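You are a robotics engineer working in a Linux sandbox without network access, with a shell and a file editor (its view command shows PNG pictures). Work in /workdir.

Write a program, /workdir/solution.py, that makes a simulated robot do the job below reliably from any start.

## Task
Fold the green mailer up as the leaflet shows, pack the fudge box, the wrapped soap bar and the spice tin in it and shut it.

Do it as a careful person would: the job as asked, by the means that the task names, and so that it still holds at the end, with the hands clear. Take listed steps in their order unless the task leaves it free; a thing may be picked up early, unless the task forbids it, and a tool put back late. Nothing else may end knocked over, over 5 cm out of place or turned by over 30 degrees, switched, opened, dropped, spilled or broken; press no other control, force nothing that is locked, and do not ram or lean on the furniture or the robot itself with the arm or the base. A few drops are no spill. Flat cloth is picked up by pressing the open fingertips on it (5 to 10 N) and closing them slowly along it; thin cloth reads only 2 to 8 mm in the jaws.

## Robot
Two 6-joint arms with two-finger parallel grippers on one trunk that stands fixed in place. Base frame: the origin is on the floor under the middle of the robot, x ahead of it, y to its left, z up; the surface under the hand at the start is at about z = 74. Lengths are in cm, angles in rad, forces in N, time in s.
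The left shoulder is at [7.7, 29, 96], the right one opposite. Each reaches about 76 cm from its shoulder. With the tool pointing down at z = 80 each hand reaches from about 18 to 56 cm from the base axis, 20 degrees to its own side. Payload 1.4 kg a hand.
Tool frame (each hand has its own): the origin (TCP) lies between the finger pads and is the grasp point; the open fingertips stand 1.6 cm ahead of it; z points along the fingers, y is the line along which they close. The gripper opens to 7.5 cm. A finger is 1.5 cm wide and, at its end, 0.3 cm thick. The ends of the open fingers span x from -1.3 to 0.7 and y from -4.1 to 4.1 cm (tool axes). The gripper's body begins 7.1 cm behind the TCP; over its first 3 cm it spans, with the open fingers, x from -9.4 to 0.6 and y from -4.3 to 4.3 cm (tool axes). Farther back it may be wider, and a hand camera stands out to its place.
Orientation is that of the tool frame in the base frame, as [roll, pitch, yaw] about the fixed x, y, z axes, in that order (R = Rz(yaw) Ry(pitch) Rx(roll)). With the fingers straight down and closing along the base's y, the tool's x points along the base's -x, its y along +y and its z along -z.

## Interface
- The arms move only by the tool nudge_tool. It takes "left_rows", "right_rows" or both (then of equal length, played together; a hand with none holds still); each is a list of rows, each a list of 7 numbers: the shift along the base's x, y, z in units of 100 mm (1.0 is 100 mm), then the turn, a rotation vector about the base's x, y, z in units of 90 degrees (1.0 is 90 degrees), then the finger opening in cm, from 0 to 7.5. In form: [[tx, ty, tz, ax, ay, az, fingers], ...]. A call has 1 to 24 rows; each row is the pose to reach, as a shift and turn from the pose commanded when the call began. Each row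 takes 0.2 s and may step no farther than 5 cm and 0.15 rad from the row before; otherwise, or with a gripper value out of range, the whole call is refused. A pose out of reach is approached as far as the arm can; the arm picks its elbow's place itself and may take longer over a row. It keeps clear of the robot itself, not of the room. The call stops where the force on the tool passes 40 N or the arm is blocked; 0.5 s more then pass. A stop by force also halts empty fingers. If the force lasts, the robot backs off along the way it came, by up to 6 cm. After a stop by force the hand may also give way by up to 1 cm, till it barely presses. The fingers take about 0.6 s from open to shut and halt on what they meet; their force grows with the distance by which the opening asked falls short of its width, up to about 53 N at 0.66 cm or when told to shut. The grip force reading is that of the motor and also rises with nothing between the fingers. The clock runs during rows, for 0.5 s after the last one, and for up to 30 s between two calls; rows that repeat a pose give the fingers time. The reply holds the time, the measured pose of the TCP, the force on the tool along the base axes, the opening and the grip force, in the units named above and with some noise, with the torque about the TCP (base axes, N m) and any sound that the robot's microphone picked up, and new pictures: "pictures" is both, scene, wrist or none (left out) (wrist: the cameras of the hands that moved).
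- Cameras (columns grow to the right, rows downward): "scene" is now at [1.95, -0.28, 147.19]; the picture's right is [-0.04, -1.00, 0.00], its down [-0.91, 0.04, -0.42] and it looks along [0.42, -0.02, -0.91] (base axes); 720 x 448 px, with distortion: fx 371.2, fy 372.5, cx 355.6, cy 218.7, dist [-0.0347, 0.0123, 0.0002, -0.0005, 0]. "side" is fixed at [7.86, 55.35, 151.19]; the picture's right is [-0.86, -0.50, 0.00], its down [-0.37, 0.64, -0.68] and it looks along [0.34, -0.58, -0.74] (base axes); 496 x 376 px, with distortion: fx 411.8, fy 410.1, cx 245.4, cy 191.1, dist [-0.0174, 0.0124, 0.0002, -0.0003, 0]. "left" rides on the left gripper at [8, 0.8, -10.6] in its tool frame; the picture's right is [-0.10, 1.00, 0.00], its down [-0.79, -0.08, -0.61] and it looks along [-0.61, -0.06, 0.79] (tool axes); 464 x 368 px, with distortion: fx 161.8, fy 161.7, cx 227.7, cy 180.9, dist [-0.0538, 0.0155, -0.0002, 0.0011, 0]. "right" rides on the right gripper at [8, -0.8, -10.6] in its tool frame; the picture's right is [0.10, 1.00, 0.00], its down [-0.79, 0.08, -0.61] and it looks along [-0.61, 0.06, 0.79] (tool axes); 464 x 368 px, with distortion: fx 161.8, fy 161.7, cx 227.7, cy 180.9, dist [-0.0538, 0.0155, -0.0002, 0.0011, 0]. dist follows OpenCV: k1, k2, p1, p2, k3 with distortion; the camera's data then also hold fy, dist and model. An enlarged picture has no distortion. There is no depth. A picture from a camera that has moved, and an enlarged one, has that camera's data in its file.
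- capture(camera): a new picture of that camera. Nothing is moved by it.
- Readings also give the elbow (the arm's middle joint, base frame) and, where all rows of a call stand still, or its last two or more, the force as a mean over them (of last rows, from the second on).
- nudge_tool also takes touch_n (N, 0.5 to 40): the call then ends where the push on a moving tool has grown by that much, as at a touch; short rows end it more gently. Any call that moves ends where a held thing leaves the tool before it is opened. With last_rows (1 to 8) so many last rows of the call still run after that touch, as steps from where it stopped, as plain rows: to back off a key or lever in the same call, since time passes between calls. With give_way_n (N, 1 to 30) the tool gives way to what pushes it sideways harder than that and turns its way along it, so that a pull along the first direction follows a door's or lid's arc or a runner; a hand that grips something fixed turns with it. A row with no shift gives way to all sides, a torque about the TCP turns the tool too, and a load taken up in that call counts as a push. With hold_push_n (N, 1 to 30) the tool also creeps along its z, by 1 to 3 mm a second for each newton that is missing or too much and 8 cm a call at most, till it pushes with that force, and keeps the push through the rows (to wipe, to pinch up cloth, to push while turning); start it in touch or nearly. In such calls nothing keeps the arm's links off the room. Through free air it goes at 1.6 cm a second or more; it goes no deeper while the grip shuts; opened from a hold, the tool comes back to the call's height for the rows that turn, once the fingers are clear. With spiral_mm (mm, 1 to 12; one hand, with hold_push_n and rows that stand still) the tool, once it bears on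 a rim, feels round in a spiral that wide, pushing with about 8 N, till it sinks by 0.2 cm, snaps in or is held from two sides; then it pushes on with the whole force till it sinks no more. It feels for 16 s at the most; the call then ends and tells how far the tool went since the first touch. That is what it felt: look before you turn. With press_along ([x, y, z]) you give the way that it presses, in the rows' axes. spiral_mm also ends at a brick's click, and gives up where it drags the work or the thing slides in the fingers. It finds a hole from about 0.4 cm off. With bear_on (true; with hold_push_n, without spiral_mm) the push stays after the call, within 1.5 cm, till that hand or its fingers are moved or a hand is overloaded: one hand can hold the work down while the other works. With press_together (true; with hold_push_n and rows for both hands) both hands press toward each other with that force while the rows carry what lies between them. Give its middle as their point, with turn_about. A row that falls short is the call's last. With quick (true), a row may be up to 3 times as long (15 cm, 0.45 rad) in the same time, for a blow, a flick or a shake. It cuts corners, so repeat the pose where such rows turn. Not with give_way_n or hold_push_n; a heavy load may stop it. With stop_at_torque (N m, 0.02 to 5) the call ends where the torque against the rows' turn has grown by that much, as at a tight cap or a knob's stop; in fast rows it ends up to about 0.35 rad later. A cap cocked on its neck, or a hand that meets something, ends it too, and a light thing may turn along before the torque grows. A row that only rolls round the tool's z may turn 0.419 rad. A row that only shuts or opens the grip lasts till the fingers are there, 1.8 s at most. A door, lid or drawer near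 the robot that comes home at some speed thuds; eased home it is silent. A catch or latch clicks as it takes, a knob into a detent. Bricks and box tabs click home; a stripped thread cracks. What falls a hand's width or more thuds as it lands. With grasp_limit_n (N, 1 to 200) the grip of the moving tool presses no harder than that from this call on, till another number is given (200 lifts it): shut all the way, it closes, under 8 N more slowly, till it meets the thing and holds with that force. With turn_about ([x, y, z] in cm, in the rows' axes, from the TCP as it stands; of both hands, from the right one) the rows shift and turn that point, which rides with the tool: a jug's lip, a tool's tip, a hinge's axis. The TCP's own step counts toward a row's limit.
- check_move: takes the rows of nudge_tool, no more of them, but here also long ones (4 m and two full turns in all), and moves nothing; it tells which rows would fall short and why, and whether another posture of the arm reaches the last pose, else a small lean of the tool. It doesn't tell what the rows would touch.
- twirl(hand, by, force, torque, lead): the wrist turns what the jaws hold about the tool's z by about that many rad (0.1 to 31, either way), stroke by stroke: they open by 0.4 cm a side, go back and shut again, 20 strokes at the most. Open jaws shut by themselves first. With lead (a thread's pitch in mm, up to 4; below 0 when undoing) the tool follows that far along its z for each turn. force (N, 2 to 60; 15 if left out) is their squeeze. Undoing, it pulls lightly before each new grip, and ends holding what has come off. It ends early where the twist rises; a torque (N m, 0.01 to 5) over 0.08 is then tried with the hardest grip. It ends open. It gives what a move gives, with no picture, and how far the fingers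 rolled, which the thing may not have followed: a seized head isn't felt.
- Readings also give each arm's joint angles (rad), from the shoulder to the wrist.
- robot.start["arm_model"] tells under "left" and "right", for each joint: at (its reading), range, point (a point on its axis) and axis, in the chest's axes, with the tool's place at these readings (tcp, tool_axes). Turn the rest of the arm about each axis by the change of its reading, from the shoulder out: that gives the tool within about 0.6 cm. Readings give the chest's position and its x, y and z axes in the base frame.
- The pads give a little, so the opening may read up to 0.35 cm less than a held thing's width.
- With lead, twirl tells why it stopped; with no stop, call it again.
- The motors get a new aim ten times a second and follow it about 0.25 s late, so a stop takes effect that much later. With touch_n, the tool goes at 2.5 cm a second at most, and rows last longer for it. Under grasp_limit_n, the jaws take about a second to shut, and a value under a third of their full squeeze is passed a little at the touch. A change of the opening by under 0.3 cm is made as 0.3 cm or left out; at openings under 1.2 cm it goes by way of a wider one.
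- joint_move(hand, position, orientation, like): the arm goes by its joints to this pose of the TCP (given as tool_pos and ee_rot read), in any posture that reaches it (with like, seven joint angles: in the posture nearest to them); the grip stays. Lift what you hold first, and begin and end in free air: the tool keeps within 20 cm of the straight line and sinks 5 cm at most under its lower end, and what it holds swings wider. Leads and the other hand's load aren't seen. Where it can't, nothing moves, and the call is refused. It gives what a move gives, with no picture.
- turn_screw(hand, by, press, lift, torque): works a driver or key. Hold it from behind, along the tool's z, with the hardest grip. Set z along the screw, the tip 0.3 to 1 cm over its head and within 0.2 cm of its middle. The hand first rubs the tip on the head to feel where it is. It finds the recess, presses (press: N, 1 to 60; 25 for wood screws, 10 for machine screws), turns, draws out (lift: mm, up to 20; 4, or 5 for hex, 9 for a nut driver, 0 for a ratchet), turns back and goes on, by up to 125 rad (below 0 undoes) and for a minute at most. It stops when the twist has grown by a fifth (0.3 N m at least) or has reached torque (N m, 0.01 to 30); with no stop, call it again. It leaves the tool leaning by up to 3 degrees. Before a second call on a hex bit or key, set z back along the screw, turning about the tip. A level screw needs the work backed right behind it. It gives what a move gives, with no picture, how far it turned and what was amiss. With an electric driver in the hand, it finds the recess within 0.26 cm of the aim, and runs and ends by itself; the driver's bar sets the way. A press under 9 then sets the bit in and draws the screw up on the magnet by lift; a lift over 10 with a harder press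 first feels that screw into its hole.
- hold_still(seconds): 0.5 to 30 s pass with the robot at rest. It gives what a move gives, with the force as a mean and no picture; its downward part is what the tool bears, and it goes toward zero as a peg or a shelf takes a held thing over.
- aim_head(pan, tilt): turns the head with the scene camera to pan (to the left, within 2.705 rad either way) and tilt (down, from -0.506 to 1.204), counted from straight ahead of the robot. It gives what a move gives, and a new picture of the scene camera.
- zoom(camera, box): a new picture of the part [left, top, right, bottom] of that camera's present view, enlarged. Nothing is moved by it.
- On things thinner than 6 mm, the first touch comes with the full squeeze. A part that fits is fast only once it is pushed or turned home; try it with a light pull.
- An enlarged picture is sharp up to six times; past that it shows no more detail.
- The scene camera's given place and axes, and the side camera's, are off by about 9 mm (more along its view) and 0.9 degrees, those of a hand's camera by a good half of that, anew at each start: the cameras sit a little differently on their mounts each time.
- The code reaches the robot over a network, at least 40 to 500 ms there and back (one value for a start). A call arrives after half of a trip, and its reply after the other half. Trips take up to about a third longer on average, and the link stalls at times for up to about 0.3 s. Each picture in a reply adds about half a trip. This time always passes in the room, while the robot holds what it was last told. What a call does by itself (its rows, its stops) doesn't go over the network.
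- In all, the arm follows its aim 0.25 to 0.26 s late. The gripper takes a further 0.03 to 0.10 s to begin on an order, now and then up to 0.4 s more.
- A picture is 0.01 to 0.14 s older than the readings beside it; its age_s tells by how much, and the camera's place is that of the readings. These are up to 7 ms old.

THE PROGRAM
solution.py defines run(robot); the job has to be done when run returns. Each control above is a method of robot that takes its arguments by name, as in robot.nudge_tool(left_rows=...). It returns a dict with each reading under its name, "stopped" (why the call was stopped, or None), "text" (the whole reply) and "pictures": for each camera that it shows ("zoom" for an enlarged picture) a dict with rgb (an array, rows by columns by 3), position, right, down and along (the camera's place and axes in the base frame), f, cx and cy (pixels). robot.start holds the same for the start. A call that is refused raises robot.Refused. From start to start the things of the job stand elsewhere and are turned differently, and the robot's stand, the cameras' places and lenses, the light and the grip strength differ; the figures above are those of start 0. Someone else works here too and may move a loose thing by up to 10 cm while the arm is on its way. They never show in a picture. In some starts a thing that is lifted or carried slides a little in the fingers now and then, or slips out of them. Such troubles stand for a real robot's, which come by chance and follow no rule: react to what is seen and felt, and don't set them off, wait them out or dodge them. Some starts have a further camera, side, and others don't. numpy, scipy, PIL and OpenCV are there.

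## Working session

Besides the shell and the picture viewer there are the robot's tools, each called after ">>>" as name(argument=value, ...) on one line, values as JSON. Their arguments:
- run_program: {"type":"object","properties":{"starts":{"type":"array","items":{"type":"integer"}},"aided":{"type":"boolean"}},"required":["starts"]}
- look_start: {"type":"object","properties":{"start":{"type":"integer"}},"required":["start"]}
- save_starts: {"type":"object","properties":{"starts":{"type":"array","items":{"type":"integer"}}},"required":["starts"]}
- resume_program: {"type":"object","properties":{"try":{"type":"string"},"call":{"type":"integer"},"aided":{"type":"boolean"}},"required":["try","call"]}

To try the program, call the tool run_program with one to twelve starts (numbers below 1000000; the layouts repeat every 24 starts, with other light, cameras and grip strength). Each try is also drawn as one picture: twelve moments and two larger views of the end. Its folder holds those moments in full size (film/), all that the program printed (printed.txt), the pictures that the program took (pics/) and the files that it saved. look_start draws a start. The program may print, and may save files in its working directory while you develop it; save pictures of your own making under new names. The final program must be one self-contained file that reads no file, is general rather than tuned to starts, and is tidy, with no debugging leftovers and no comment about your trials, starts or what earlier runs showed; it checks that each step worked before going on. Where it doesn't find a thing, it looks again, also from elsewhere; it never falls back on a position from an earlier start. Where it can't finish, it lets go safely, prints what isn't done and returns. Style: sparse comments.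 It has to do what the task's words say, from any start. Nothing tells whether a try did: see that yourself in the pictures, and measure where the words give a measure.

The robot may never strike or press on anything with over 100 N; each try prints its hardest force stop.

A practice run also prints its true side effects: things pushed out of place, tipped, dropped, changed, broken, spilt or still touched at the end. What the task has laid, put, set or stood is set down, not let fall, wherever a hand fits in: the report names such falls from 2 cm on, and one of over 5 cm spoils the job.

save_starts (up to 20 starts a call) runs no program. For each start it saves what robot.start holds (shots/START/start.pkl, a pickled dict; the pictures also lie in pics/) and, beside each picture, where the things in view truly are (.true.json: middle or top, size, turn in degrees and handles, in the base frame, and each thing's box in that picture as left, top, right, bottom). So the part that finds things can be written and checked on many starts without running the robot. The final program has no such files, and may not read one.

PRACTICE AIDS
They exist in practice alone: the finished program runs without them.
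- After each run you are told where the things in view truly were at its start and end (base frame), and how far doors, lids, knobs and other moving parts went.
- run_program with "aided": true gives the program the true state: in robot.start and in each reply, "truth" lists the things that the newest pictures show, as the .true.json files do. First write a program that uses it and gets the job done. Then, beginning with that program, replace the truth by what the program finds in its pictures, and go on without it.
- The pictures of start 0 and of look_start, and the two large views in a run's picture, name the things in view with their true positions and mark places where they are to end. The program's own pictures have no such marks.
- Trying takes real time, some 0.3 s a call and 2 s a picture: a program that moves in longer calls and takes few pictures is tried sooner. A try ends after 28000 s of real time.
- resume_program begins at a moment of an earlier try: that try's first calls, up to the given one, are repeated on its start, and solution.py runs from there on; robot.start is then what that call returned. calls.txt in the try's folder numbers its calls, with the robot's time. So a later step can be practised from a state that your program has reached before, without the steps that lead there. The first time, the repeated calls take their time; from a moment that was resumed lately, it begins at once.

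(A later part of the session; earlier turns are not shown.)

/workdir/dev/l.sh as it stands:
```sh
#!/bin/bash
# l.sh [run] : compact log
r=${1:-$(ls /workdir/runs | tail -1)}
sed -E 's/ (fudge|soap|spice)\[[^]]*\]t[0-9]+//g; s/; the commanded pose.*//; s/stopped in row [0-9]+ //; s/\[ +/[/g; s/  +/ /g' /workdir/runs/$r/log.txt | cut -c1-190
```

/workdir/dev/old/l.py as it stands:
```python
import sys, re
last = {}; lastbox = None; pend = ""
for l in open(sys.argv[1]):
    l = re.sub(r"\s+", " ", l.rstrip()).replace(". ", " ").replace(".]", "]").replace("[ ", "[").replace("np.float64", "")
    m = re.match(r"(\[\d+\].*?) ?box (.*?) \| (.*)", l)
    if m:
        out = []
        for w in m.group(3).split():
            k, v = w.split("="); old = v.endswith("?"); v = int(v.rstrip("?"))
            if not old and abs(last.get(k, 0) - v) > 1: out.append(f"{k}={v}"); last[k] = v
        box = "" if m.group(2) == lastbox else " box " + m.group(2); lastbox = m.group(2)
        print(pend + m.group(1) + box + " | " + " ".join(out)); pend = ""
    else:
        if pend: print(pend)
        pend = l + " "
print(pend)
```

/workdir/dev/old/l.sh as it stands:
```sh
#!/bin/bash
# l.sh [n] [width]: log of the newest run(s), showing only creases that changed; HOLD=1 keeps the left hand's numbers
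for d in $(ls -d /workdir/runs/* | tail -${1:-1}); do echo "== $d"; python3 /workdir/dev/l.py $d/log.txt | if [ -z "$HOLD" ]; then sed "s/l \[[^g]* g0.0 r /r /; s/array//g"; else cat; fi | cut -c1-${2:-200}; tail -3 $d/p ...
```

```bash
cd /workdir; dev/l.sh 124_start417 | head -80
```

```text
gauge {'left': 12, 'right': 12} frame error [0.1 -0. -1.2] head [-0.4 0.1 -0.9 0.2 0.5 -0.3]
 left residuals [0. 1.2 1. 1.5 2. 1.8 1.2 0.7 1.1 0.4 0.7 0.8] mm; offsets [1. 0.2 0.7 -1.6 0.6 1.2]
 right residuals [0.8 1. 0.7 2. 2.4 2.5 0.8 0.5 0.8 0.6 0.8 1.3] mm; offsets [-1. 0.3 -0.2 1.6 -0.4 1.3]
 [44] | box(45.5,0.7,-5)
LOOK[46] (45.5,0.7,-5) s0.98
GOODS 3 tin[46.1 28.1] s0.84 e0.3,0 block[41.6 -37.1] s0.79 e0.1,2 block[54.8 -39.2] s0.76 e0.1,-0
edge 28.0 clutter 14211
layout 9 fault flap2
== 1 raise_inner_walls () call 49 t 64
 [50] l[9.9 -4.2 9. ] d[-0.1 0.1 0. ] g0.0 r[10.1 -3.4 8.9] d[0. 0.4 0.1] g0.0 | 
 [51] l[9. -3.1 2.1] d[-0.2 0.4 0.1] g0.0 r[9. -2.4 1.9] d[-0.2 0.5 0.4] g0.0 | 
 [52] l[8.5 -2.6 0.3] d[-0. 0.2 -0. ] g0.0 r[8.5 -1.6 0.2] d[0. 0. 0.1] g0.0 | 
 [53] l[8.3 -3.5 0.4] d[-0.4 -1.6 -0.1] g0.0 r[8.8 -2.6 0.3] d[0.2 -1.3 -0. ] g0.0 | box(44.9,0.6,-5)
 >>[54] (right hand): the force on the tool passed its limit at 40 N (the readings are from after the stop)
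 [54] l[7.7 -7. 0.4] d[-0. 0. 0.] g0.0 r[9.7 -5.7 0.1] d[0. 0. 0.] g0.0 | box(42.7,0.4,-4)
PRINT raise_inner_walls was stopped: (right hand): the force on the tool passed its limit at 40 N (the readings are from after the stop)
 [55] l[7.2 -6.8 0.6] d[0.5 -0.3 -0.2] g2.0 | 
 [56] l[8.8 -9.1 8. ] d[0.1 0.2 0.2] g2.0 | 
 [57] r[9.6 -5.7 0.1] d[0. 0.1 -0. ] g0.0 | box(42.5,0.6,-3)
 [58] r[11.5 -8. 7.4] d[-0.4 0.8 0.4] g0.0 | box(39.8,-0.9,-2)
 [59] | box(29.5,-31.4,-0) base=12
LOOK[62] (38.7,-36.8,1) s0.40 back=7 LT=20 LI=19 LBE=-4 RT=20 RI=20 ERR pose[9.6 -5.4 -0.1] base:1/12 back:7/-0 rroll:40/0
LOOK[64] (38.2,-37.3,-0) s0.13 back=45 flap=56 LI=-10 RT=8 RI=20 RW=11 ERR pose[9.1 -5.9 -1. ] base:0/13 back:45/-0 RW:11/0 rroll:27/0
LOOK[66] (39.1,-38.9,4) s0.18 back=64 lid=-30 flap=72 LT=20 LI=7 LBE=-31 LW=13 RO=28 RT=20 RI=15 RW=19 ERR pose[10. -7.4 3.2] base:0/13 back:64/-0 lid:-30/0 RO:28/0 RW:19/0 rroll:35/0
PRINT NOT FINISHED the mailer isn't seen standing on its base
PRINT steps 1 t 104
```

```bash
cd /workdir; cat src/f_job.py
```

```text
# ---------------------------------------------------------------- the job

# Room that the mailer and the fingers need on the table, as half widths and spans of v.
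LID_FLAT = [(14.8, -11.8, 22.5), (8.5, 20, 28.3)]
ROOM_FLAT, ROOM_CREASED = LID_FLAT + [(22.9, -5.4, 5.4), (25.3, -2, 4)], LID_FLAT + [(20, -5.4, 5.4)]
ROOM_RAISED = [(20, -5.4, 5.4), (14.8, -13, 13), (8.5, 12, 19)]
ROOM_WALLED, ROOM_BOX = [(23, -6, 6), (15.5, -8, 10)], [(15, -12, 10)]


class Hands:
    """Moves that all steps share."""

    def __init__(self, robot):
        self.body = Body(robot)
        self.eyes = Eyes(self.body)
        self.m, self.edge, self.clutter, self.goods, self.holding = None, None, np.zeros((0, 3)), [], {}
        self.undone, self.unpacked, self.laid = ["folded", "packed", "shut"], ["block", "block", "tin"], []
        self.failed, self.load, self.filled, self.retrievals = [], (), 0, 0

    def things(self):
        return np.concatenate([self.clutter] + [good.surface() for good in self.goods])

    def room(self, h):
        other = self.body.arm[OTHER[h]]
        return Room(np.r_[self.things(), self.m.surface()], other.kin.spheres(other.q, other.width))

    def hindrance(self, h, goal):
        """By how much the arm would fall short of a goal or meet the robot's front; a goal that failed once counts too."""
        miss = max(self.body.arm[h].kin.reach(goal.raised(z))[1] for z in (0, 7))
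        failed = any(norm(goal.p - old.p) < 0.7 and norm(goal.R - old.R) < 0.15 for old in self.failed)
        return miss + max(0, 16.7 - (goal.p + HAND_CORNERS @ goal.R.T)[:, 0].min()) + failed

    def awkwardness(self, h, goals):
        """For each goal, how hard it is to get to and how near it brings the arm to things."""
        kin, room, costs = self.body.arm[h].kin, self.room(h), []
        for goal in goals:
            q = kin.reach(goal)[0]
            centres, radii = kin.spheres(q, goal.grip)
            costs.append(30 * self.hindrance(h, goal) + (np.maximum(2.5 + radii - room.clearance(centres), 0) ** 2).sum() + abs(q[5]))
        return np.array(costs)

    def handiest(self, h, goals):
        return goals[np.argmin(self.awkwardness(h, goals))]

    def go(self, goals, **options):
        self.body.move({h: self.room(h).route(self.body.arm[h], goal) for h, goal in goals.items()}, 3.5, **options)

    def carry(self, h, goal):
        self.one(h, self.room(h).route(self.body.arm[h], goal, self.load), 2.5, carrying=True)

    def one(self, h, goals, speed, rest=0, **options):
        self.body.move({h: goals}, speed, rest, **options)

    def both(self, pose, ways, speed, rest=0):
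        """Both hands through the poses with these arguments."""
        self.body.move({h: [pose(h, *args) for args in ways] for h in HANDS}, speed, rest)

    def approach(self, goals, distance):
        self.go({h: goal.backed(distance) for h, goal in goals.items()})
        self.body.move({h: [goal] for h, goal in goals.items()}, 2.5)

    def park(self, *hands):
        away = [h for h in hands if norm(self.body.arm[h].here.p - parked(h).p) > 4]
        if away:
            self.go({h: parked(h) for h in away})
        for h in hands:
            if self.body.arm[h].adrift:
                self.body.anchor(h)

    def hold(self, h, tip, z, x, press):
        """Holds the mailer down with shut fingers, and sees where it lies then."""
        goal = self.m.goal(h, vec(*tip, CARD), z, x, 0)
        self.approach({h: goal.backed(2)}, 8)
        self.holding[h] = goal.pushing(-0.6 * press * Z)
        self.one(h, [goal, self.holding[h]], 1, 1)
        self.holding[h] = self.holding[h].pushing(-np.clip(32 - self.body.arm[h].strain, 0, 0.4 * press) * Z)
        self.one(h, [self.holding[h]], 1, 1)
        self.look({"base": 0})

    def release(self):
        for h in list(self.holding):
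            goal = self.holding.pop(h)
            self.one(h, [goal.slack(), goal.backed(10)], 2)

    def let_go(self):
        """After a stop: opens the fingers a little and draws the hands back the way they point, a holding one last."""
        order, self.holding = sorted(HANDS, key=lambda h: h in self.holding), {}
        for h in order:
            arm = self.body.arm[h]
            arm.contact = TIP
            if norm(arm.here.p - parked(h).p) > 4:
                loose = arm.here.opened(min(7.5, arm.width + 2))
                for goal in (loose, loose.backed(8), loose.raised(9), loose.shifted(6 * (Z - Y * SIDE[h]))):
                    with suppress(Stopped):
                        self.one(h, [goal], 1.5, 2, grasp_limit_n=200)
                        if goal is not loose and arm.point()[2] > TABLE + 7:
                            break

    def withdraw(self):
        for _ in range(3):
            self.let_go()
            with suppress(Stopped):
                return self.park(*HANDS)
        raise Stuck("a hand is caught")

    def as_heard(self, m):
        """The tabs' click tells better than a picture does whether a side is latched."""
        for h in HANDS:
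            if h in self.body.clicked:
                m = m.folded({f"{h} {part}": 89.5 for part in SIDE_PARTS} | {"base": 0, "front": 88.5, "back": 88.5})
            elif h in m.latched:
                m = m.folded({h + " top": 35, h + " inner": 70})
        return m

    def look(self, expected=None, before=None):
        """Sees where the mailer lies and how it is folded: as expected, as it was before, or otherwise."""
        m, expected = self.m, expected or {}
        guesses = [m.folded(expected)] + ([before.at(m.x, m.y, m.turn)] if before else [])
        self.m = self.as_heard(self.eyes.mailer([self.as_heard(guess) for guess in guesses], expected))
        if self.m.latched and lid_tilt(self.m) > 35 and not self.unpacked:
            self.go({"right": beside_box(self.m, "right")})
            self.m = lid_from_side(self.eyes.wrist("right"), self.m)
            self.park("right")

    def recentred(self):
        """Sees where the mailer has been dragged to while hands are on it."""
        m = self.m
        found, support = follow(self.eyes.close_up(m.surface(), 5), [m], ())
        if support > 0.55:
            self.m = m.at(found.x, found.y, found.turn)
        return self.m

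    def sweep(self, h, pose, start, legs, speed=1.2):
        """Folds a panel leg by leg, pushing harder where the hand lags, while the other hand holds against it."""
        gain, hold = 1, self.holding[OTHER[h]]
        for leg in ([start], *legs):
            folds = [fold for fold in leg if fold >= start]
            if folds:
                goals = [pose(fold, gain) for fold in folds]
                self.body.move({h: goals, OTHER[h]: [hold.pushing(-0.6 * goal.force * (X + Y)) for goal in goals]}, speed)
                push = pose(folds[-1], 1).force - pose(folds[-1], 0).force
                if norm(push) > 1:
                    gain = np.clip(self.body.arm[h].exerted @ push / (push @ push), 0.8, 1.8)
        self.one(OTHER[h], [hold], 1)

    def crowding(self, places, needs):
        """For each place, by how much other things intrude on the room that is needed there."""
        x, y, turn = places.T[..., None]
        things = np.unique(np.round(self.things()[:, :2]), axis=0)
        (c, s), dx, dy = cos_sin(turn), things[:, 0] - x, things[:, 1] - y
        u, v = np.abs(dx * s - dy * c), dx * c + dy * s
        gaps = [np.maximum(u - half, np.maximum(low - v, v - high)).min(1, initial=9) for half, low, high in needs]
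        return np.maximum(1.5 - np.array(gaps), 0).sum(0)

    def best_place(self, needs, nearest, farthest, turns=(0,)):
        xs = np.arange(nearest + 0.5, farthest + 3.1, 0.5)
        places = np.stack(np.meshgrid(xs, np.arange(-5, 5.1), turns), -1).reshape(-1, 3)
        x, y, turn = places.T
        wanted = np.clip(self.m.x, nearest + 1, max(nearest + 1, farthest - 1))
        costs = 4 * self.crowding(places, needs) + np.maximum(x - farthest, 0) + 0.3 * np.abs(y) + 0.2 * np.abs(turn)
        return self.m.at(*places[np.argmin(costs + 0.05 * np.abs(x - wanted))])

    def bring(self, needs, nearest, farthest, turns=(0,)):
        """Slides the mailer to where it lies square, between these distances and clear of other things."""
        for slack in (0, 0.5, 1, 1.5):
            m, to = self.m, self.best_place(needs, nearest, farthest, turns)
            here, there = self.crowding(np.array([m.state[:3], to.state[:3]]), needs)
            if (nearest - 0.5 - slack / 2 < m.x < max(farthest, to.x) + 1 + slack and here < there + 0.8 + slack
                    and abs(m.y) < max(abs(to.y), 2) + 2 + slack and abs(m.turn) < max(abs(to.turn) + 4, 8) + 3 * slack):
                return
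            self.slide_box(to) if self.m.latched else self.slide_blank(to)
            self.m = to
            self.park(*HANDS)
            self.look()
            if needs is ROOM_FLAT:
                self.find_goods()
        if abs(self.m.turn) > 25 or not nearest - 5 < self.m.x < farthest + 7:
            raise Stuck("the mailer can't be slid within reach")

    def slide_blank(self, to):
        m = self.m
        walled = m["back"] > 30
        if walled:
            middle, across = vec(0, -2.3 if m["back"] > 62 else -0.8, CARD), 7.8 * X
        else:
            middle = vec(0, np.clip(38 - m.x, -2, 9 if m["back"] < 5 else 1), CARD)
            across = rot(Z, -(m.turn + to.turn) / 2) @ X * 8.5
        spots = {h: middle + across * SIDE[h] for h in HANDS}

        def on(h, place, z=0, force=TCP):
            R = (place if walled else to).goal(h, TCP, slant(10, 10), FRONT).R
            return Goal(place.point(spots[h] + z * Z) - R @ TIP, R, 0, force)

        self.approach({h: on(h, m).backed(2) for h in HANDS}, 7)
        self.both(on, [(m,), (m, 0, -5 * Z)], 1.5, 1)
        change = to.state[:3] - m.state[:3]
        count = int(max(norm(change[:2]), abs(change[2]) / 5) / 2.5) + 2
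        for share in [*(np.arange(count) + 1) / count, 1, 1]:
            place = m.at(*m.state[:3] + change * vec(min(1, 1.5 * share), min(1, 1.5 * share), share))
            pull = {h: np.clip(arm.exerted, -6, 6) * (X + Y) for h, arm in self.body.arm.items()}
            self.body.move({h: [on(h, place, 0, pull[h] - 5 * Z)] for h in HANDS}, 1.5)
            if share == 1 and max(norm(arm.shortfall[:2]) for arm in self.body.arm.values()) < 0.7:
                break
        ends = {h: on(h, to).shifted(-arm.shortfall) for h, arm in self.body.arm.items()}
        self.body.move({h: [end.pushing(-5 * Z), end, end.backed(9)] for h, end in ends.items()}, 2)

    def slide_box(self, to):
        m, h = self.m, "left" if self.m.y + to.y > 0 else "right"
        self.approach({h: astride_front(m, h, 4.5)}, 7)
        self.one(h, [astride_front(m, h, grip) for grip in (2, 0)], 1, 3)
        self.one(h, [astride_front(to, h, 0)], 1, 1)
        self.body.settle(h)
        self.body.fingers({h: 3})
        self.one(h, [astride_front(to, h, 3).backed(7)], 2)

    def find_goods(self):
        view = self.eyes.survey()
        free = (GRID[..., 0] > self.edge + 1) & (GRID[..., 0] < 66) & (np.abs(GRID[..., 1]) < 56)
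        free &= cv2.dilate(silhouette(view, self.m), np.ones((5, 5))) == 0
        free &= Room(self.clutter).clearance(np.dstack([GRID, np.full(free.shape, TABLE + 5)])) > 1
        self.goods = self.eyes.goods(self.unpacked, GRID[::2, ::2][free[::2, ::2]])


class Job(Hands):
    def achieve(self, what, done, step, *args, expected=None, tries=4):
        """Repeats a step, and looks after each try, till it is seen to be done."""
        for _ in range(tries):
            before = self.m
            if done(before):
                return
            try:
                step(*args)
                self.park(*(h for h in HANDS if h not in self.holding))
                self.release()
                self.park(*HANDS)
            except Stopped as why:
                print(f"{step.__name__} was stopped: {why}")
                self.withdraw()
            self.look(expected, before)
        if not done(self.m):
            raise Stuck(what)

    def run(self):
        self.size_up()
        for stage in (self.fold_tray, self.pack_goods, self.shut_lid):
            stage()
            self.undone.pop(0)

    def size_up(self):
        self.body.move({h: [parked(h)] for h in HANDS}, 3.5)
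        self.park(*HANDS)
        for _ in range(3):
            blank = self.m = self.gauge(self.find_blank())
            self.park(*HANDS)
            view = self.eyes.survey()
            self.look()
            if norm((self.m.state - blank.state)[:3] * (1, 1, 0.3)) < 0.8:
                break
        self.edge = min(table_edge(view, self.m), self.m.x - 13)
        self.clutter = clutter(view, self.m)
        self.find_goods()

    def find_blank(self):
        for pan, tilt in ((0, 1.12), (0, 0.95), (0.3, 1.1), (-0.3, 1.1)):
            view = self.eyes.survey(pan, tilt)
            score, blank = locate(view, Mailer([40, 0, 0]), range(-180, 180, 6))
            if score > 0.5:
                return locate(view, blank, range(-4, 5))[1]
        raise Stuck("the mailer wasn't found")

    def gauge(self, blank):
        blank = self.eyes.gauge_head(blank)
        place, sights = blank.at(np.clip(blank.x + 3, 36.5, 41), np.clip(blank.y, -4, 4)), {h: [] for h in HANDS}
        for sight in SIGHTS:
            self.both(lambda h: place.goal(h, *sight, 0), [()], 4, 1)
            for h in HANDS:
                sights[h] += self.eyes.sight(h, blank)
        return self.eyes.gauge_arms(blank, sights)

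    # ------------------------------------------------------------ the tray

    def fold_tray(self):
        self.achieve("the inner walls aren't raised", lambda m: min(m.roll(h) for h in HANDS) > 22,
                     self.raise_inner_walls, expected={f"{h} {part}": 20 for h in HANDS for part in ("top", "inner")})
        self.achieve("the long creases aren't started", lambda m: m["front"] > 5 and m["back"] > 9,
                     self.start_creases, expected={"front": 12, "back": 14, "base": 14})
        self.achieve("the back wall isn't raised", lambda m: m["back"] > 36, self.raise_back, expected={"back": 50, "base": 0})
        self.achieve("the front wall isn't up", lambda m: m["front"] > 74, self.fold_front,
                     expected={"front": 84, **{h + " front ear": -35 for h in HANDS}})
        self.achieve("the back wall isn't up", lambda m: m["back"] > 74, self.fold_back, expected={"back": 82})
        for h in ("right", "left"):
            ears = [f"{h} {wall} ear" for wall in ("back", "front")]
            self.achieve(f"the {h} ears aren't in", lambda m: min(m[ear] for ear in ears) > 66,
                         self.fold_ears, h, expected=dict.fromkeys(ears, 82))
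        for h in ("left", "right"):
            self.achieve(f"the {h} outer wall isn't up", lambda m: m[h + " outer"] > 28, self.lift_side, h, expected={h + " outer": 43})
        for h in sorted(HANDS, key=lambda h: self.m[h + " wing"] - SIDE[h]):
< truncated lines 298-487 >
...her, "back")
            self.park(other)
        self.seat(h)
        if h in self.body.clicked:
            return self.leave_sides(*([h] if first else HANDS))
        if first:
            self.hold(other, (6.5, 0.3), *tilted(0, 31), 20)
        self.one(h, [rolling_side(m, h, *args[:4]) for args in (raising + rolling)[::-1]] + [rolling_side(m, h, 25, 7, 45, 4.5)], 1.5)
        self.m = m.folded({h + " top": 35, h + " inner": 70})
        self.park(h)
        self.release() if first else self.leave_sides(other)

    def stand_wall(self, h, wall):
        """Stands a long wall upright by its ear, so that the other ears lie low enough for the inner wall to pass."""
        m, fold = self.m, np.clip(self.m[wall], 55, 88)
        self.approach({h: round_ear(m, h, wall, fold, 4, u=9.9).backed(2)}, 6)
        self.one(h, [round_ear(m, h, wall, fold, 4, u=9.9)], 1.5)
        self.one(h, [round_ear(m, h, wall, fold, grip) for grip in (2, 0)], 1, 4, grasp_limit_n=15)
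        self.one(h, [round_ear(m, h, wall, (fold + 92) / 2, 0, 6), round_ear(m, h, wall, 92, 0, 11 if wall == "front" else 16)], 1, 2)

    def free_wall(self, h, wall):
        loose = round_ear(self.m, h, wall, 90, 3)
        self.one(h, [loose.opened(0), loose], 1, 2, grasp_limit_n=200)
        self.one(h, [loose.backed(8)], 2)

    def seat(self, h):
        """Leans the hand inward, which sets the tabs over their slots, and presses the ridge down with the palm."""
        arm = self.body.arm[h]
        arm.contact, arm.grip = PALM, 1.5
        for inward in (12, 14, 11, 15):
            self.one(h, [on_ridge(self.m, h, 7.2, 0)], 1, 2, grasp_limit_n=16)
            m = self.recentred()
            self.one(h, [on_ridge(m, h, 7.1, 0, inward)], 1, 2)
            self.body.settle(h)
            for press, less, grip in ((8, 0, 1.5), (15, 0, 1.5), (21, 1, 1.5), (25, 4, 1.5), (23, 5, 2.2)):
                self.one(h, [on_ridge(m, h, 6.5, press, inward - less).opened(grip)], 1, 4)
            if h in self.body.clicked:
                self.one(h, [on_ridge(m, h, 6.5, 23 + np.clip(30 - arm.strain, 0, 5), 7).opened(2.2)], 1, 3)
            self.one(h, [on_ridge(m, h, *args).opened(2.2) for args in ((6.6, 8, 3), (7.2, 0))], 1, grasp_limit_n=200)
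            if h in self.body.clicked:
                break
        arm.contact = TIP

    # ------------------------------------------------------------ the goods

    def pack_goods(self):
        for kind, u in zip(list(self.unpacked), (5.4, -5.4, 0)):
            self.filled = filling(self.eyes.near, self.m)
            self.achieve("not all goods are packed", lambda m: self.fuller() and not self.retrievals, self.pack, kind, u, tries=9)
            self.unpacked.remove(kind)

    def fuller(self):
        return filling(self.eyes.near, self.m) > self.filled + 9

    def pack(self, kind, u):
        if self.retrievals and self.fuller():
            return self.retrieve(kind)
        self.bring(ROOM_BOX, max(38, self.edge + 11), max(42, self.edge + 13))
        self.find_goods()
        found = [good for good in self.goods if good.kind == kind]
        if not found:
            return
        good = min(found, key=lambda good: good.centre[0] - 40 * min(good.support, 0.5))
        h = "left" if good.centre[1] > 0 else "right"
        self.goods.remove(good)
        taking = self.handiest(h, grips_on(good, False, 7.5))
        if self.hindrance(h, taking) > 0.3:
            return self.shift_good(h, good, 7.5)
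        self.pick(h, good, taking)
        if abs(self.body.arm[h].width - good.width + 0.1) > 0.45:
            raise Stopped("the good isn't gripped right")
        self.retrievals = 2
        try:
            above = self.lay(h, good, u)
        except Stopped as why:
            if self.body.arm[h].width > good.width - 1 and "left the tool" not in str(why):
                self.set_down(h, taking)
            raise
        self.retrievals = 0
        self.body.fingers({h: good.width + 0.7}, grasp_limit_n=200)
        self.one(h, [above.opened(good.width + 0.7)], 1.5)

    def pick(self, h, good, taking):
        arm = self.body.arm[h]
        self.failed.append(taking)
        self.go({h: taking.raised(7)}, grasp_limit_n=20)
        self.one(h, [taking.raised(1.8)], 2)
        self.body.settle(h)
        self.one(h, [taking.raised(0.1)], 0.6, 1)
        if arm.shortfall[2] < -0.8:
            raise Stopped("a finger came down on something")
        self.body.fingers({h: 0}, 6)
        if not 4 < arm.width < 6.3:
            raise Stopped("the good isn't in the fingers")
        self.failed.pop()
        self.load = (good.surface() - taking.p) @ taking.R

    def lay(self, h, good, u):
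        """Carries a good low over the table, lifts it over the wall and lowers it to the tray's floor."""
        m, arm, tin = self.m, self.body.arm[h], good.kind == "tin"
        level = m.R @ frame(Z, OUTWARD * SIDE[h] if tin else FRONT)
        axes = (rot(m.R @ X, 10) if tin else rot(m.R @ Y, -12 * np.sign(u))) @ level
        centre = m.point(vec(u, 0.35, 0.85)) + axes[:, 2] * HEIGHT / 2
        laying = round_good(good.kind, centre, axes, 0)
        above = laying.shifted(8.5 * axes[:, 2] + m.R @ FRONT * (0 if tin else 0.8))
        self.lift(h)
        if abs(m.local(good.centre)[0]) > 21:
            self.carry(h, round_good(good.kind, m.point(vec(18.5 * SIDE[h], -2, 3.6)), level, 0))
        self.carry(h, above)
        self.body.settle(h)
        view = self.eyes.wrist(h)
        slide = slide_in_hand(view, Good(good.kind, good.half, arm.point((centre - laying.p) @ laying.R), axes))
        if not -2.4 < slide < 1.7:
            raise Stopped("the good is held by its end")
        shift = axes[:, 0] * np.clip(-0.8 * slide, -0.7, 1.7)
        self.one(h, [above.shifted(shift), laying.shifted(shift)], 1.2, carrying=True)
        if arm.shortfall[2] < -3:
            raise Stopped("the good came down on a wall")
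        self.body.settle(h)
        self.laid.append(m.local(centre))
        return above.shifted(shift)

    def lift(self, h):
        here = self.body.arm[h].here
        within = (np.abs(self.m.local(here.p)[:2]) < (11, 7)).all()
        self.one(h, [here.raised(max(0.5, TABLE + (12 if within else 4.7) - here.p[2]))], 1.5, carrying=True)

    def set_down(self, h, setting):
        self.lift(h)
        self.carry(h, setting.opened(0).raised(3))
        self.one(h, [setting.opened(0)], 1, carrying=True)
        self.body.fingers({h: 6.5}, grasp_limit_n=200)
        self.one(h, [setting.opened(6.5).raised(7)], 2)

    def shift_good(self, h, good, opening):
        """Sets a good that lies awkwardly down on a free spot where the hand gets at it well."""
        taking, things = self.handiest(h, grips_on(good, True, opening)), np.r_[self.things(), self.m.surface()][:, :2]
        spots = sorted((vec(x, -SIDE[h] * y, TABLE + HEIGHT / 2) for x in range(30, 51, 2) for y in range(26, 43, 2)),
                       key=lambda spot: norm(spot - good.centre) + 6 * max(0, 8 - norm(things - spot[:2], axis=1).min()))
        turns = [rot(Z, way - np.degrees(np.arctan2(taking.R[1, 0], taking.R[0, 0]))) for way in (90, -90)]
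        setting = self.handiest(h, [Goal(spot + R @ (taking.p - good.centre), R @ taking.R, 7.5) for spot in spots[:3] for R in turns])
        self.pick(h, good, taking)
        self.set_down(h, setting)

    def retrieve(self, kind):
        """Takes out a good that has fallen into the tray, so that it can be laid properly."""
        self.retrievals -= 1
        floor = self.m.point(np.mgrid[-7:7.1:0.5, -3.5:3.6:0.5, :1].reshape(3, -1).T)
        found = [good for good in Outlines(self.eyes.close_up(floor, 9)).candidates(kind, floor[:, :2], CARD)
                 if all(norm(self.m.local(good.centre) - place) > 3 for place in self.laid)]
        if found:
            good = max(found, key=lambda good: good.support)
            h = min(HANDS, key=lambda h: self.awkwardness(h, grips_on(good, True, good.width + 1.3)[::3]).min())
            self.shift_good(h, good, good.width + 1.3)

    # ------------------------------------------------------------ the lid

    def shut_lid(self):
        self.goods = []
        self.ready_lid()
        self.achieve("the lid isn't shut", lambda m: lid_tilt(m) > 84 and min(m[wing] for wing in WINGS) > 35, self.close_lid, "right",
                     expected={"lid": 90, "flap": 88, **dict.fromkeys(WINGS, 90)}, tries=5)

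    def ready_lid(self):
        least = 55 if lid_tilt(self.m) < 16 else 62
        if self.m["flap"] < least or min(self.m[wing] for wing in WINGS) < 55:
            self.achieve("the lid isn't open", lambda m: lid_tilt(m) < 16, self.open_lid, expected={"lid": 0})
            for h in HANDS:
                self.achieve(f"the {h} wing isn't bent", lambda m: m[h + " wing"] > 55, self.bend_wing, h, expected={h + " wing": 66})
            self.achieve("the flap isn't bent", lambda m: m["flap"] > least, self.bend_flap, "right", expected={"flap": 66})

    def close_lid(self, h):
        if lid_tilt(self.m) > 62:
            self.approach({h: on_lid(self.m, h, lid_tilt(self.m), 7)}, 6)
        else:
            self.ready_lid()
            self.tuck_flap(h)
        m = self.m
        self.one(h, [on_lid(m, h, 88, 7, 8), on_lid(m, h, 93, 7, 12, -3)], 1, 3)
        self.one(h, [on_lid(m, h, 90, 6.5), on_lid(m, h, 90, 6.5).raised(14)], 2)
        self.m = m.folded({"lid": 90, "flap": 88})

    def square_up(self):
        if lid_tilt(self.m) < 20:
            self.bring(ROOM_BOX, max(38.5, self.edge + 11), max(43, self.edge + 13))
        return self.m

    def bend_wing(self, hand):
        """Grips the wing and turns it far in, while the other hand holds the mailer by the other wing."""
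        m = self.square_up()
        start = {h: m[h + " wing"] for h in HANDS}

        def wing(h, fold, grip, r=4):
            if h == hand:
                return round_wing(m, h, max(fold, start[h]), 51, grip, r)
            return round_wing(m, h, min(start[h], max(start[h] - 22, 175 - fold)), 70, grip, r)

        self.go({h: wing(h, -20, 6, 9) for h in HANDS})
        self.both(wing, [(-20, 6)], 2.5)
        self.both(wing, [(-20, 2), (-20, 0)], 1, 4)
        self.both(wing, [(fold, 0) for fold in (20, 45, 70, 95, 115, 132)], 1.5, 2)
        self.both(wing, [(fold, 0) for fold in (105, 85, 70)], 1.5)
        self.body.fingers(dict.fromkeys(HANDS, 3))
        self.both(wing, [(68, 3, 10)], 2.5)
        self.m = m.folded({hand + " wing": 66})

    def bend_flap(self, h):
        """Grips the flap and turns it level while the box rocks back; then the rear finger alone pushes it on."""
        m = self.square_up()
        lid, start = lid_tilt(m), lid_tilt(m) + m["flap"]

        def round_flap(fold, grip, s=2.9, more=0, press=0):
            lean_back = ramp(fold, [start, max(start + 8, 60)], [lid, -25])
            return at_flap(m, h, lean_back, fold, max(fold, 12) + more, grip, s, press * vec(0, 0.25, -1), TIP)

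        def behind_flap(lean_back, fold, tilt, grip, s, press=0):
            return at_flap(m, h, lean_back, fold, tilt, grip, s, -press * Z, finger(grip, -1))

        self.go({h: round_flap(start + 8, 7.5, 8, 8)})
        self.one(h, [round_flap(start + 4, 7.5, more=4)], 2.5)
        self.one(h, [round_flap(start, grip) for grip in (2, 0)], 1, 3)
        self.one(h, [round_flap(fold, 0, press=4.5) for fold in (10, 25, 40, 55, 70, 82) if fold > start or fold > 80], 1.5)
        self.one(h, [behind_flap(-24, 84 + 2 * i, 82, 0.7 * i, 2.9, 6.8).opened(0.7 * (i - 1)) for i in (1, 2, 3, 4)], 2, 1)
        sunk = self.body.arm[h].shortfall[2]
        if sunk < 0.3:
            self.one(h, [behind_flap(-24, ramp(m["flap"], [15, 45], [101, 106]), 82, 2.8, 2.9, min(11, 6.8 - 1.5 * sunk))], 0.3, 2)
        if self.body.arm[h].shortfall[2] > 2.4:
            self.one(h, [under_flap(m, h, *args) for args in ((4.5, 13, 80), (-0.5, 15, 62), (-3, 20, 45))], 1.5)
        else:
            self.one(h, [behind_flap(*args) for args in ((-18, 90, 72, 4, 3), (-10, 72, 55, 5.5, 3.2), (-5, 56, 45, 7, 5), (-5, 50, 45, 7, 8))], 1.5)
        self.m = m.folded({"flap": 66})

    def swing_lid(self, to):
        """Sweeps both wings in between loosely held jaws and leads the lid to that tilt."""
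        m = self.square_up()
        start = lid_tilt(m)

        def lid(h, *args):
            return round_lid(m, h, *args)

        ahead = ramp(start, [30, 45], [3, 2.3])
        self.go({h: lid(h, start, 18, ahead, 4.5, 8.5) for h in HANDS})
        self.both(lid, [(start, 14, ahead, 4.5)], 2.5)
        self.body.settle(*HANDS)
        self.both(lid, [(start, *args) for args in ((11.5, ahead, 4.5), (8.6, ahead, 4.4), (7, ahead - 0.4, 3.6), (6.1, 1.95, 2.1))], 1, 1)
        self.both(lid, [(fold, 6.1, 1.95, 2.1, 6.8, max(0, to / 47 * fold / 30)) for fold in np.linspace(start, to, 5)[1:]], 1.5, 2)
        self.m = m.folded({"lid": to, **dict.fromkeys(WINGS, 88)})

    def leave_wings(self, *hands):
        ways = (6.6, 2.4, 3.6), (11, 2.3, 3.6), (18, 2.2, 3.6, 8)
        self.body.move({h: [round_lid(self.m, h, max(0, self.m["lid"] - 1), *args) for args in ways] for h in hands}, 1.3)

    def open_lid(self):
        self.swing_lid(-22)
        self.m = self.m.folded({"lid": 0})
        self.leave_wings(*HANDS)

    def tuck_flap(self, h):
        """Pinches the flap under over the lid's corner and lowers it behind the front wall."""
        self.swing_lid(50)
        self.leave_wings(h)
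        other, arm = OTHER[h], self.body.arm[h]
        hold = round_lid(self.m, other, 50, 6.1, 1.95, 2.1)
        m = self.recentred()
        bending = [over_corner(m, h, 47, *args) for args in (
            (min(m["flap"], 70), 4.3, 5, 4, 0, 0, 10), (85, 4.3, 5, 1.5, 1, 0.5, 5), (104, 4.3, 4.5, 0.7, 1.5, 1.2), (118, 4.3, 4.3, 0, 2.5, 1.5))]
        self.approach({h: bending[0]}, 4)
        self.body.move({h: bending[1:], other: [hold.pushing(m.R @ FRONT * pull) for pull in (1.5, 2.2, 2.5)]}, 1, 1)
        m = self.recentred()
        self.one(h, [over_corner(m, h, 49, 122, 4.3, 4.3, 0, 3, 1)], 1, 1)
        self.leave_wings(other)
        for args in ((52, 124, 4.2, 4.4, 0, 3, 0.7), (61, 124, 3.9, 5.2, 0, 3.5, 0.5), (71, 122, 3.6, 6, 0, 4)):
            self.one(h, [over_corner(m, h, *args)], 1, 1)
            m = self.recentred()
            lag = (over_corner(m, h, *args).p - arm.here.p) @ m.R
            if args[0] > 60 and (lag[1] > 1.35 or lag[2] < -1.2):
                self.one(h, bending[::-1] + [bending[0].backed(7)], 1.2)
                raise Stopped("the flap doesn't go in")
        for args in ((78, 6.3, 6, 12, 4.9), (82, 6.5, 7, 3)):
            self.one(h, [on_lid(m, h, *args)], 1, 2)


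def run(robot):
    job = Job(robot)
    try:
        job.run()
    except (Stuck, Stopped, robot.Refused) as why:
        print(f"The mailer is not {', not '.join(job.undone)}: {why}")
        job.let_go()
    else:
        print("The mailer is folded, packed and shut.")
```

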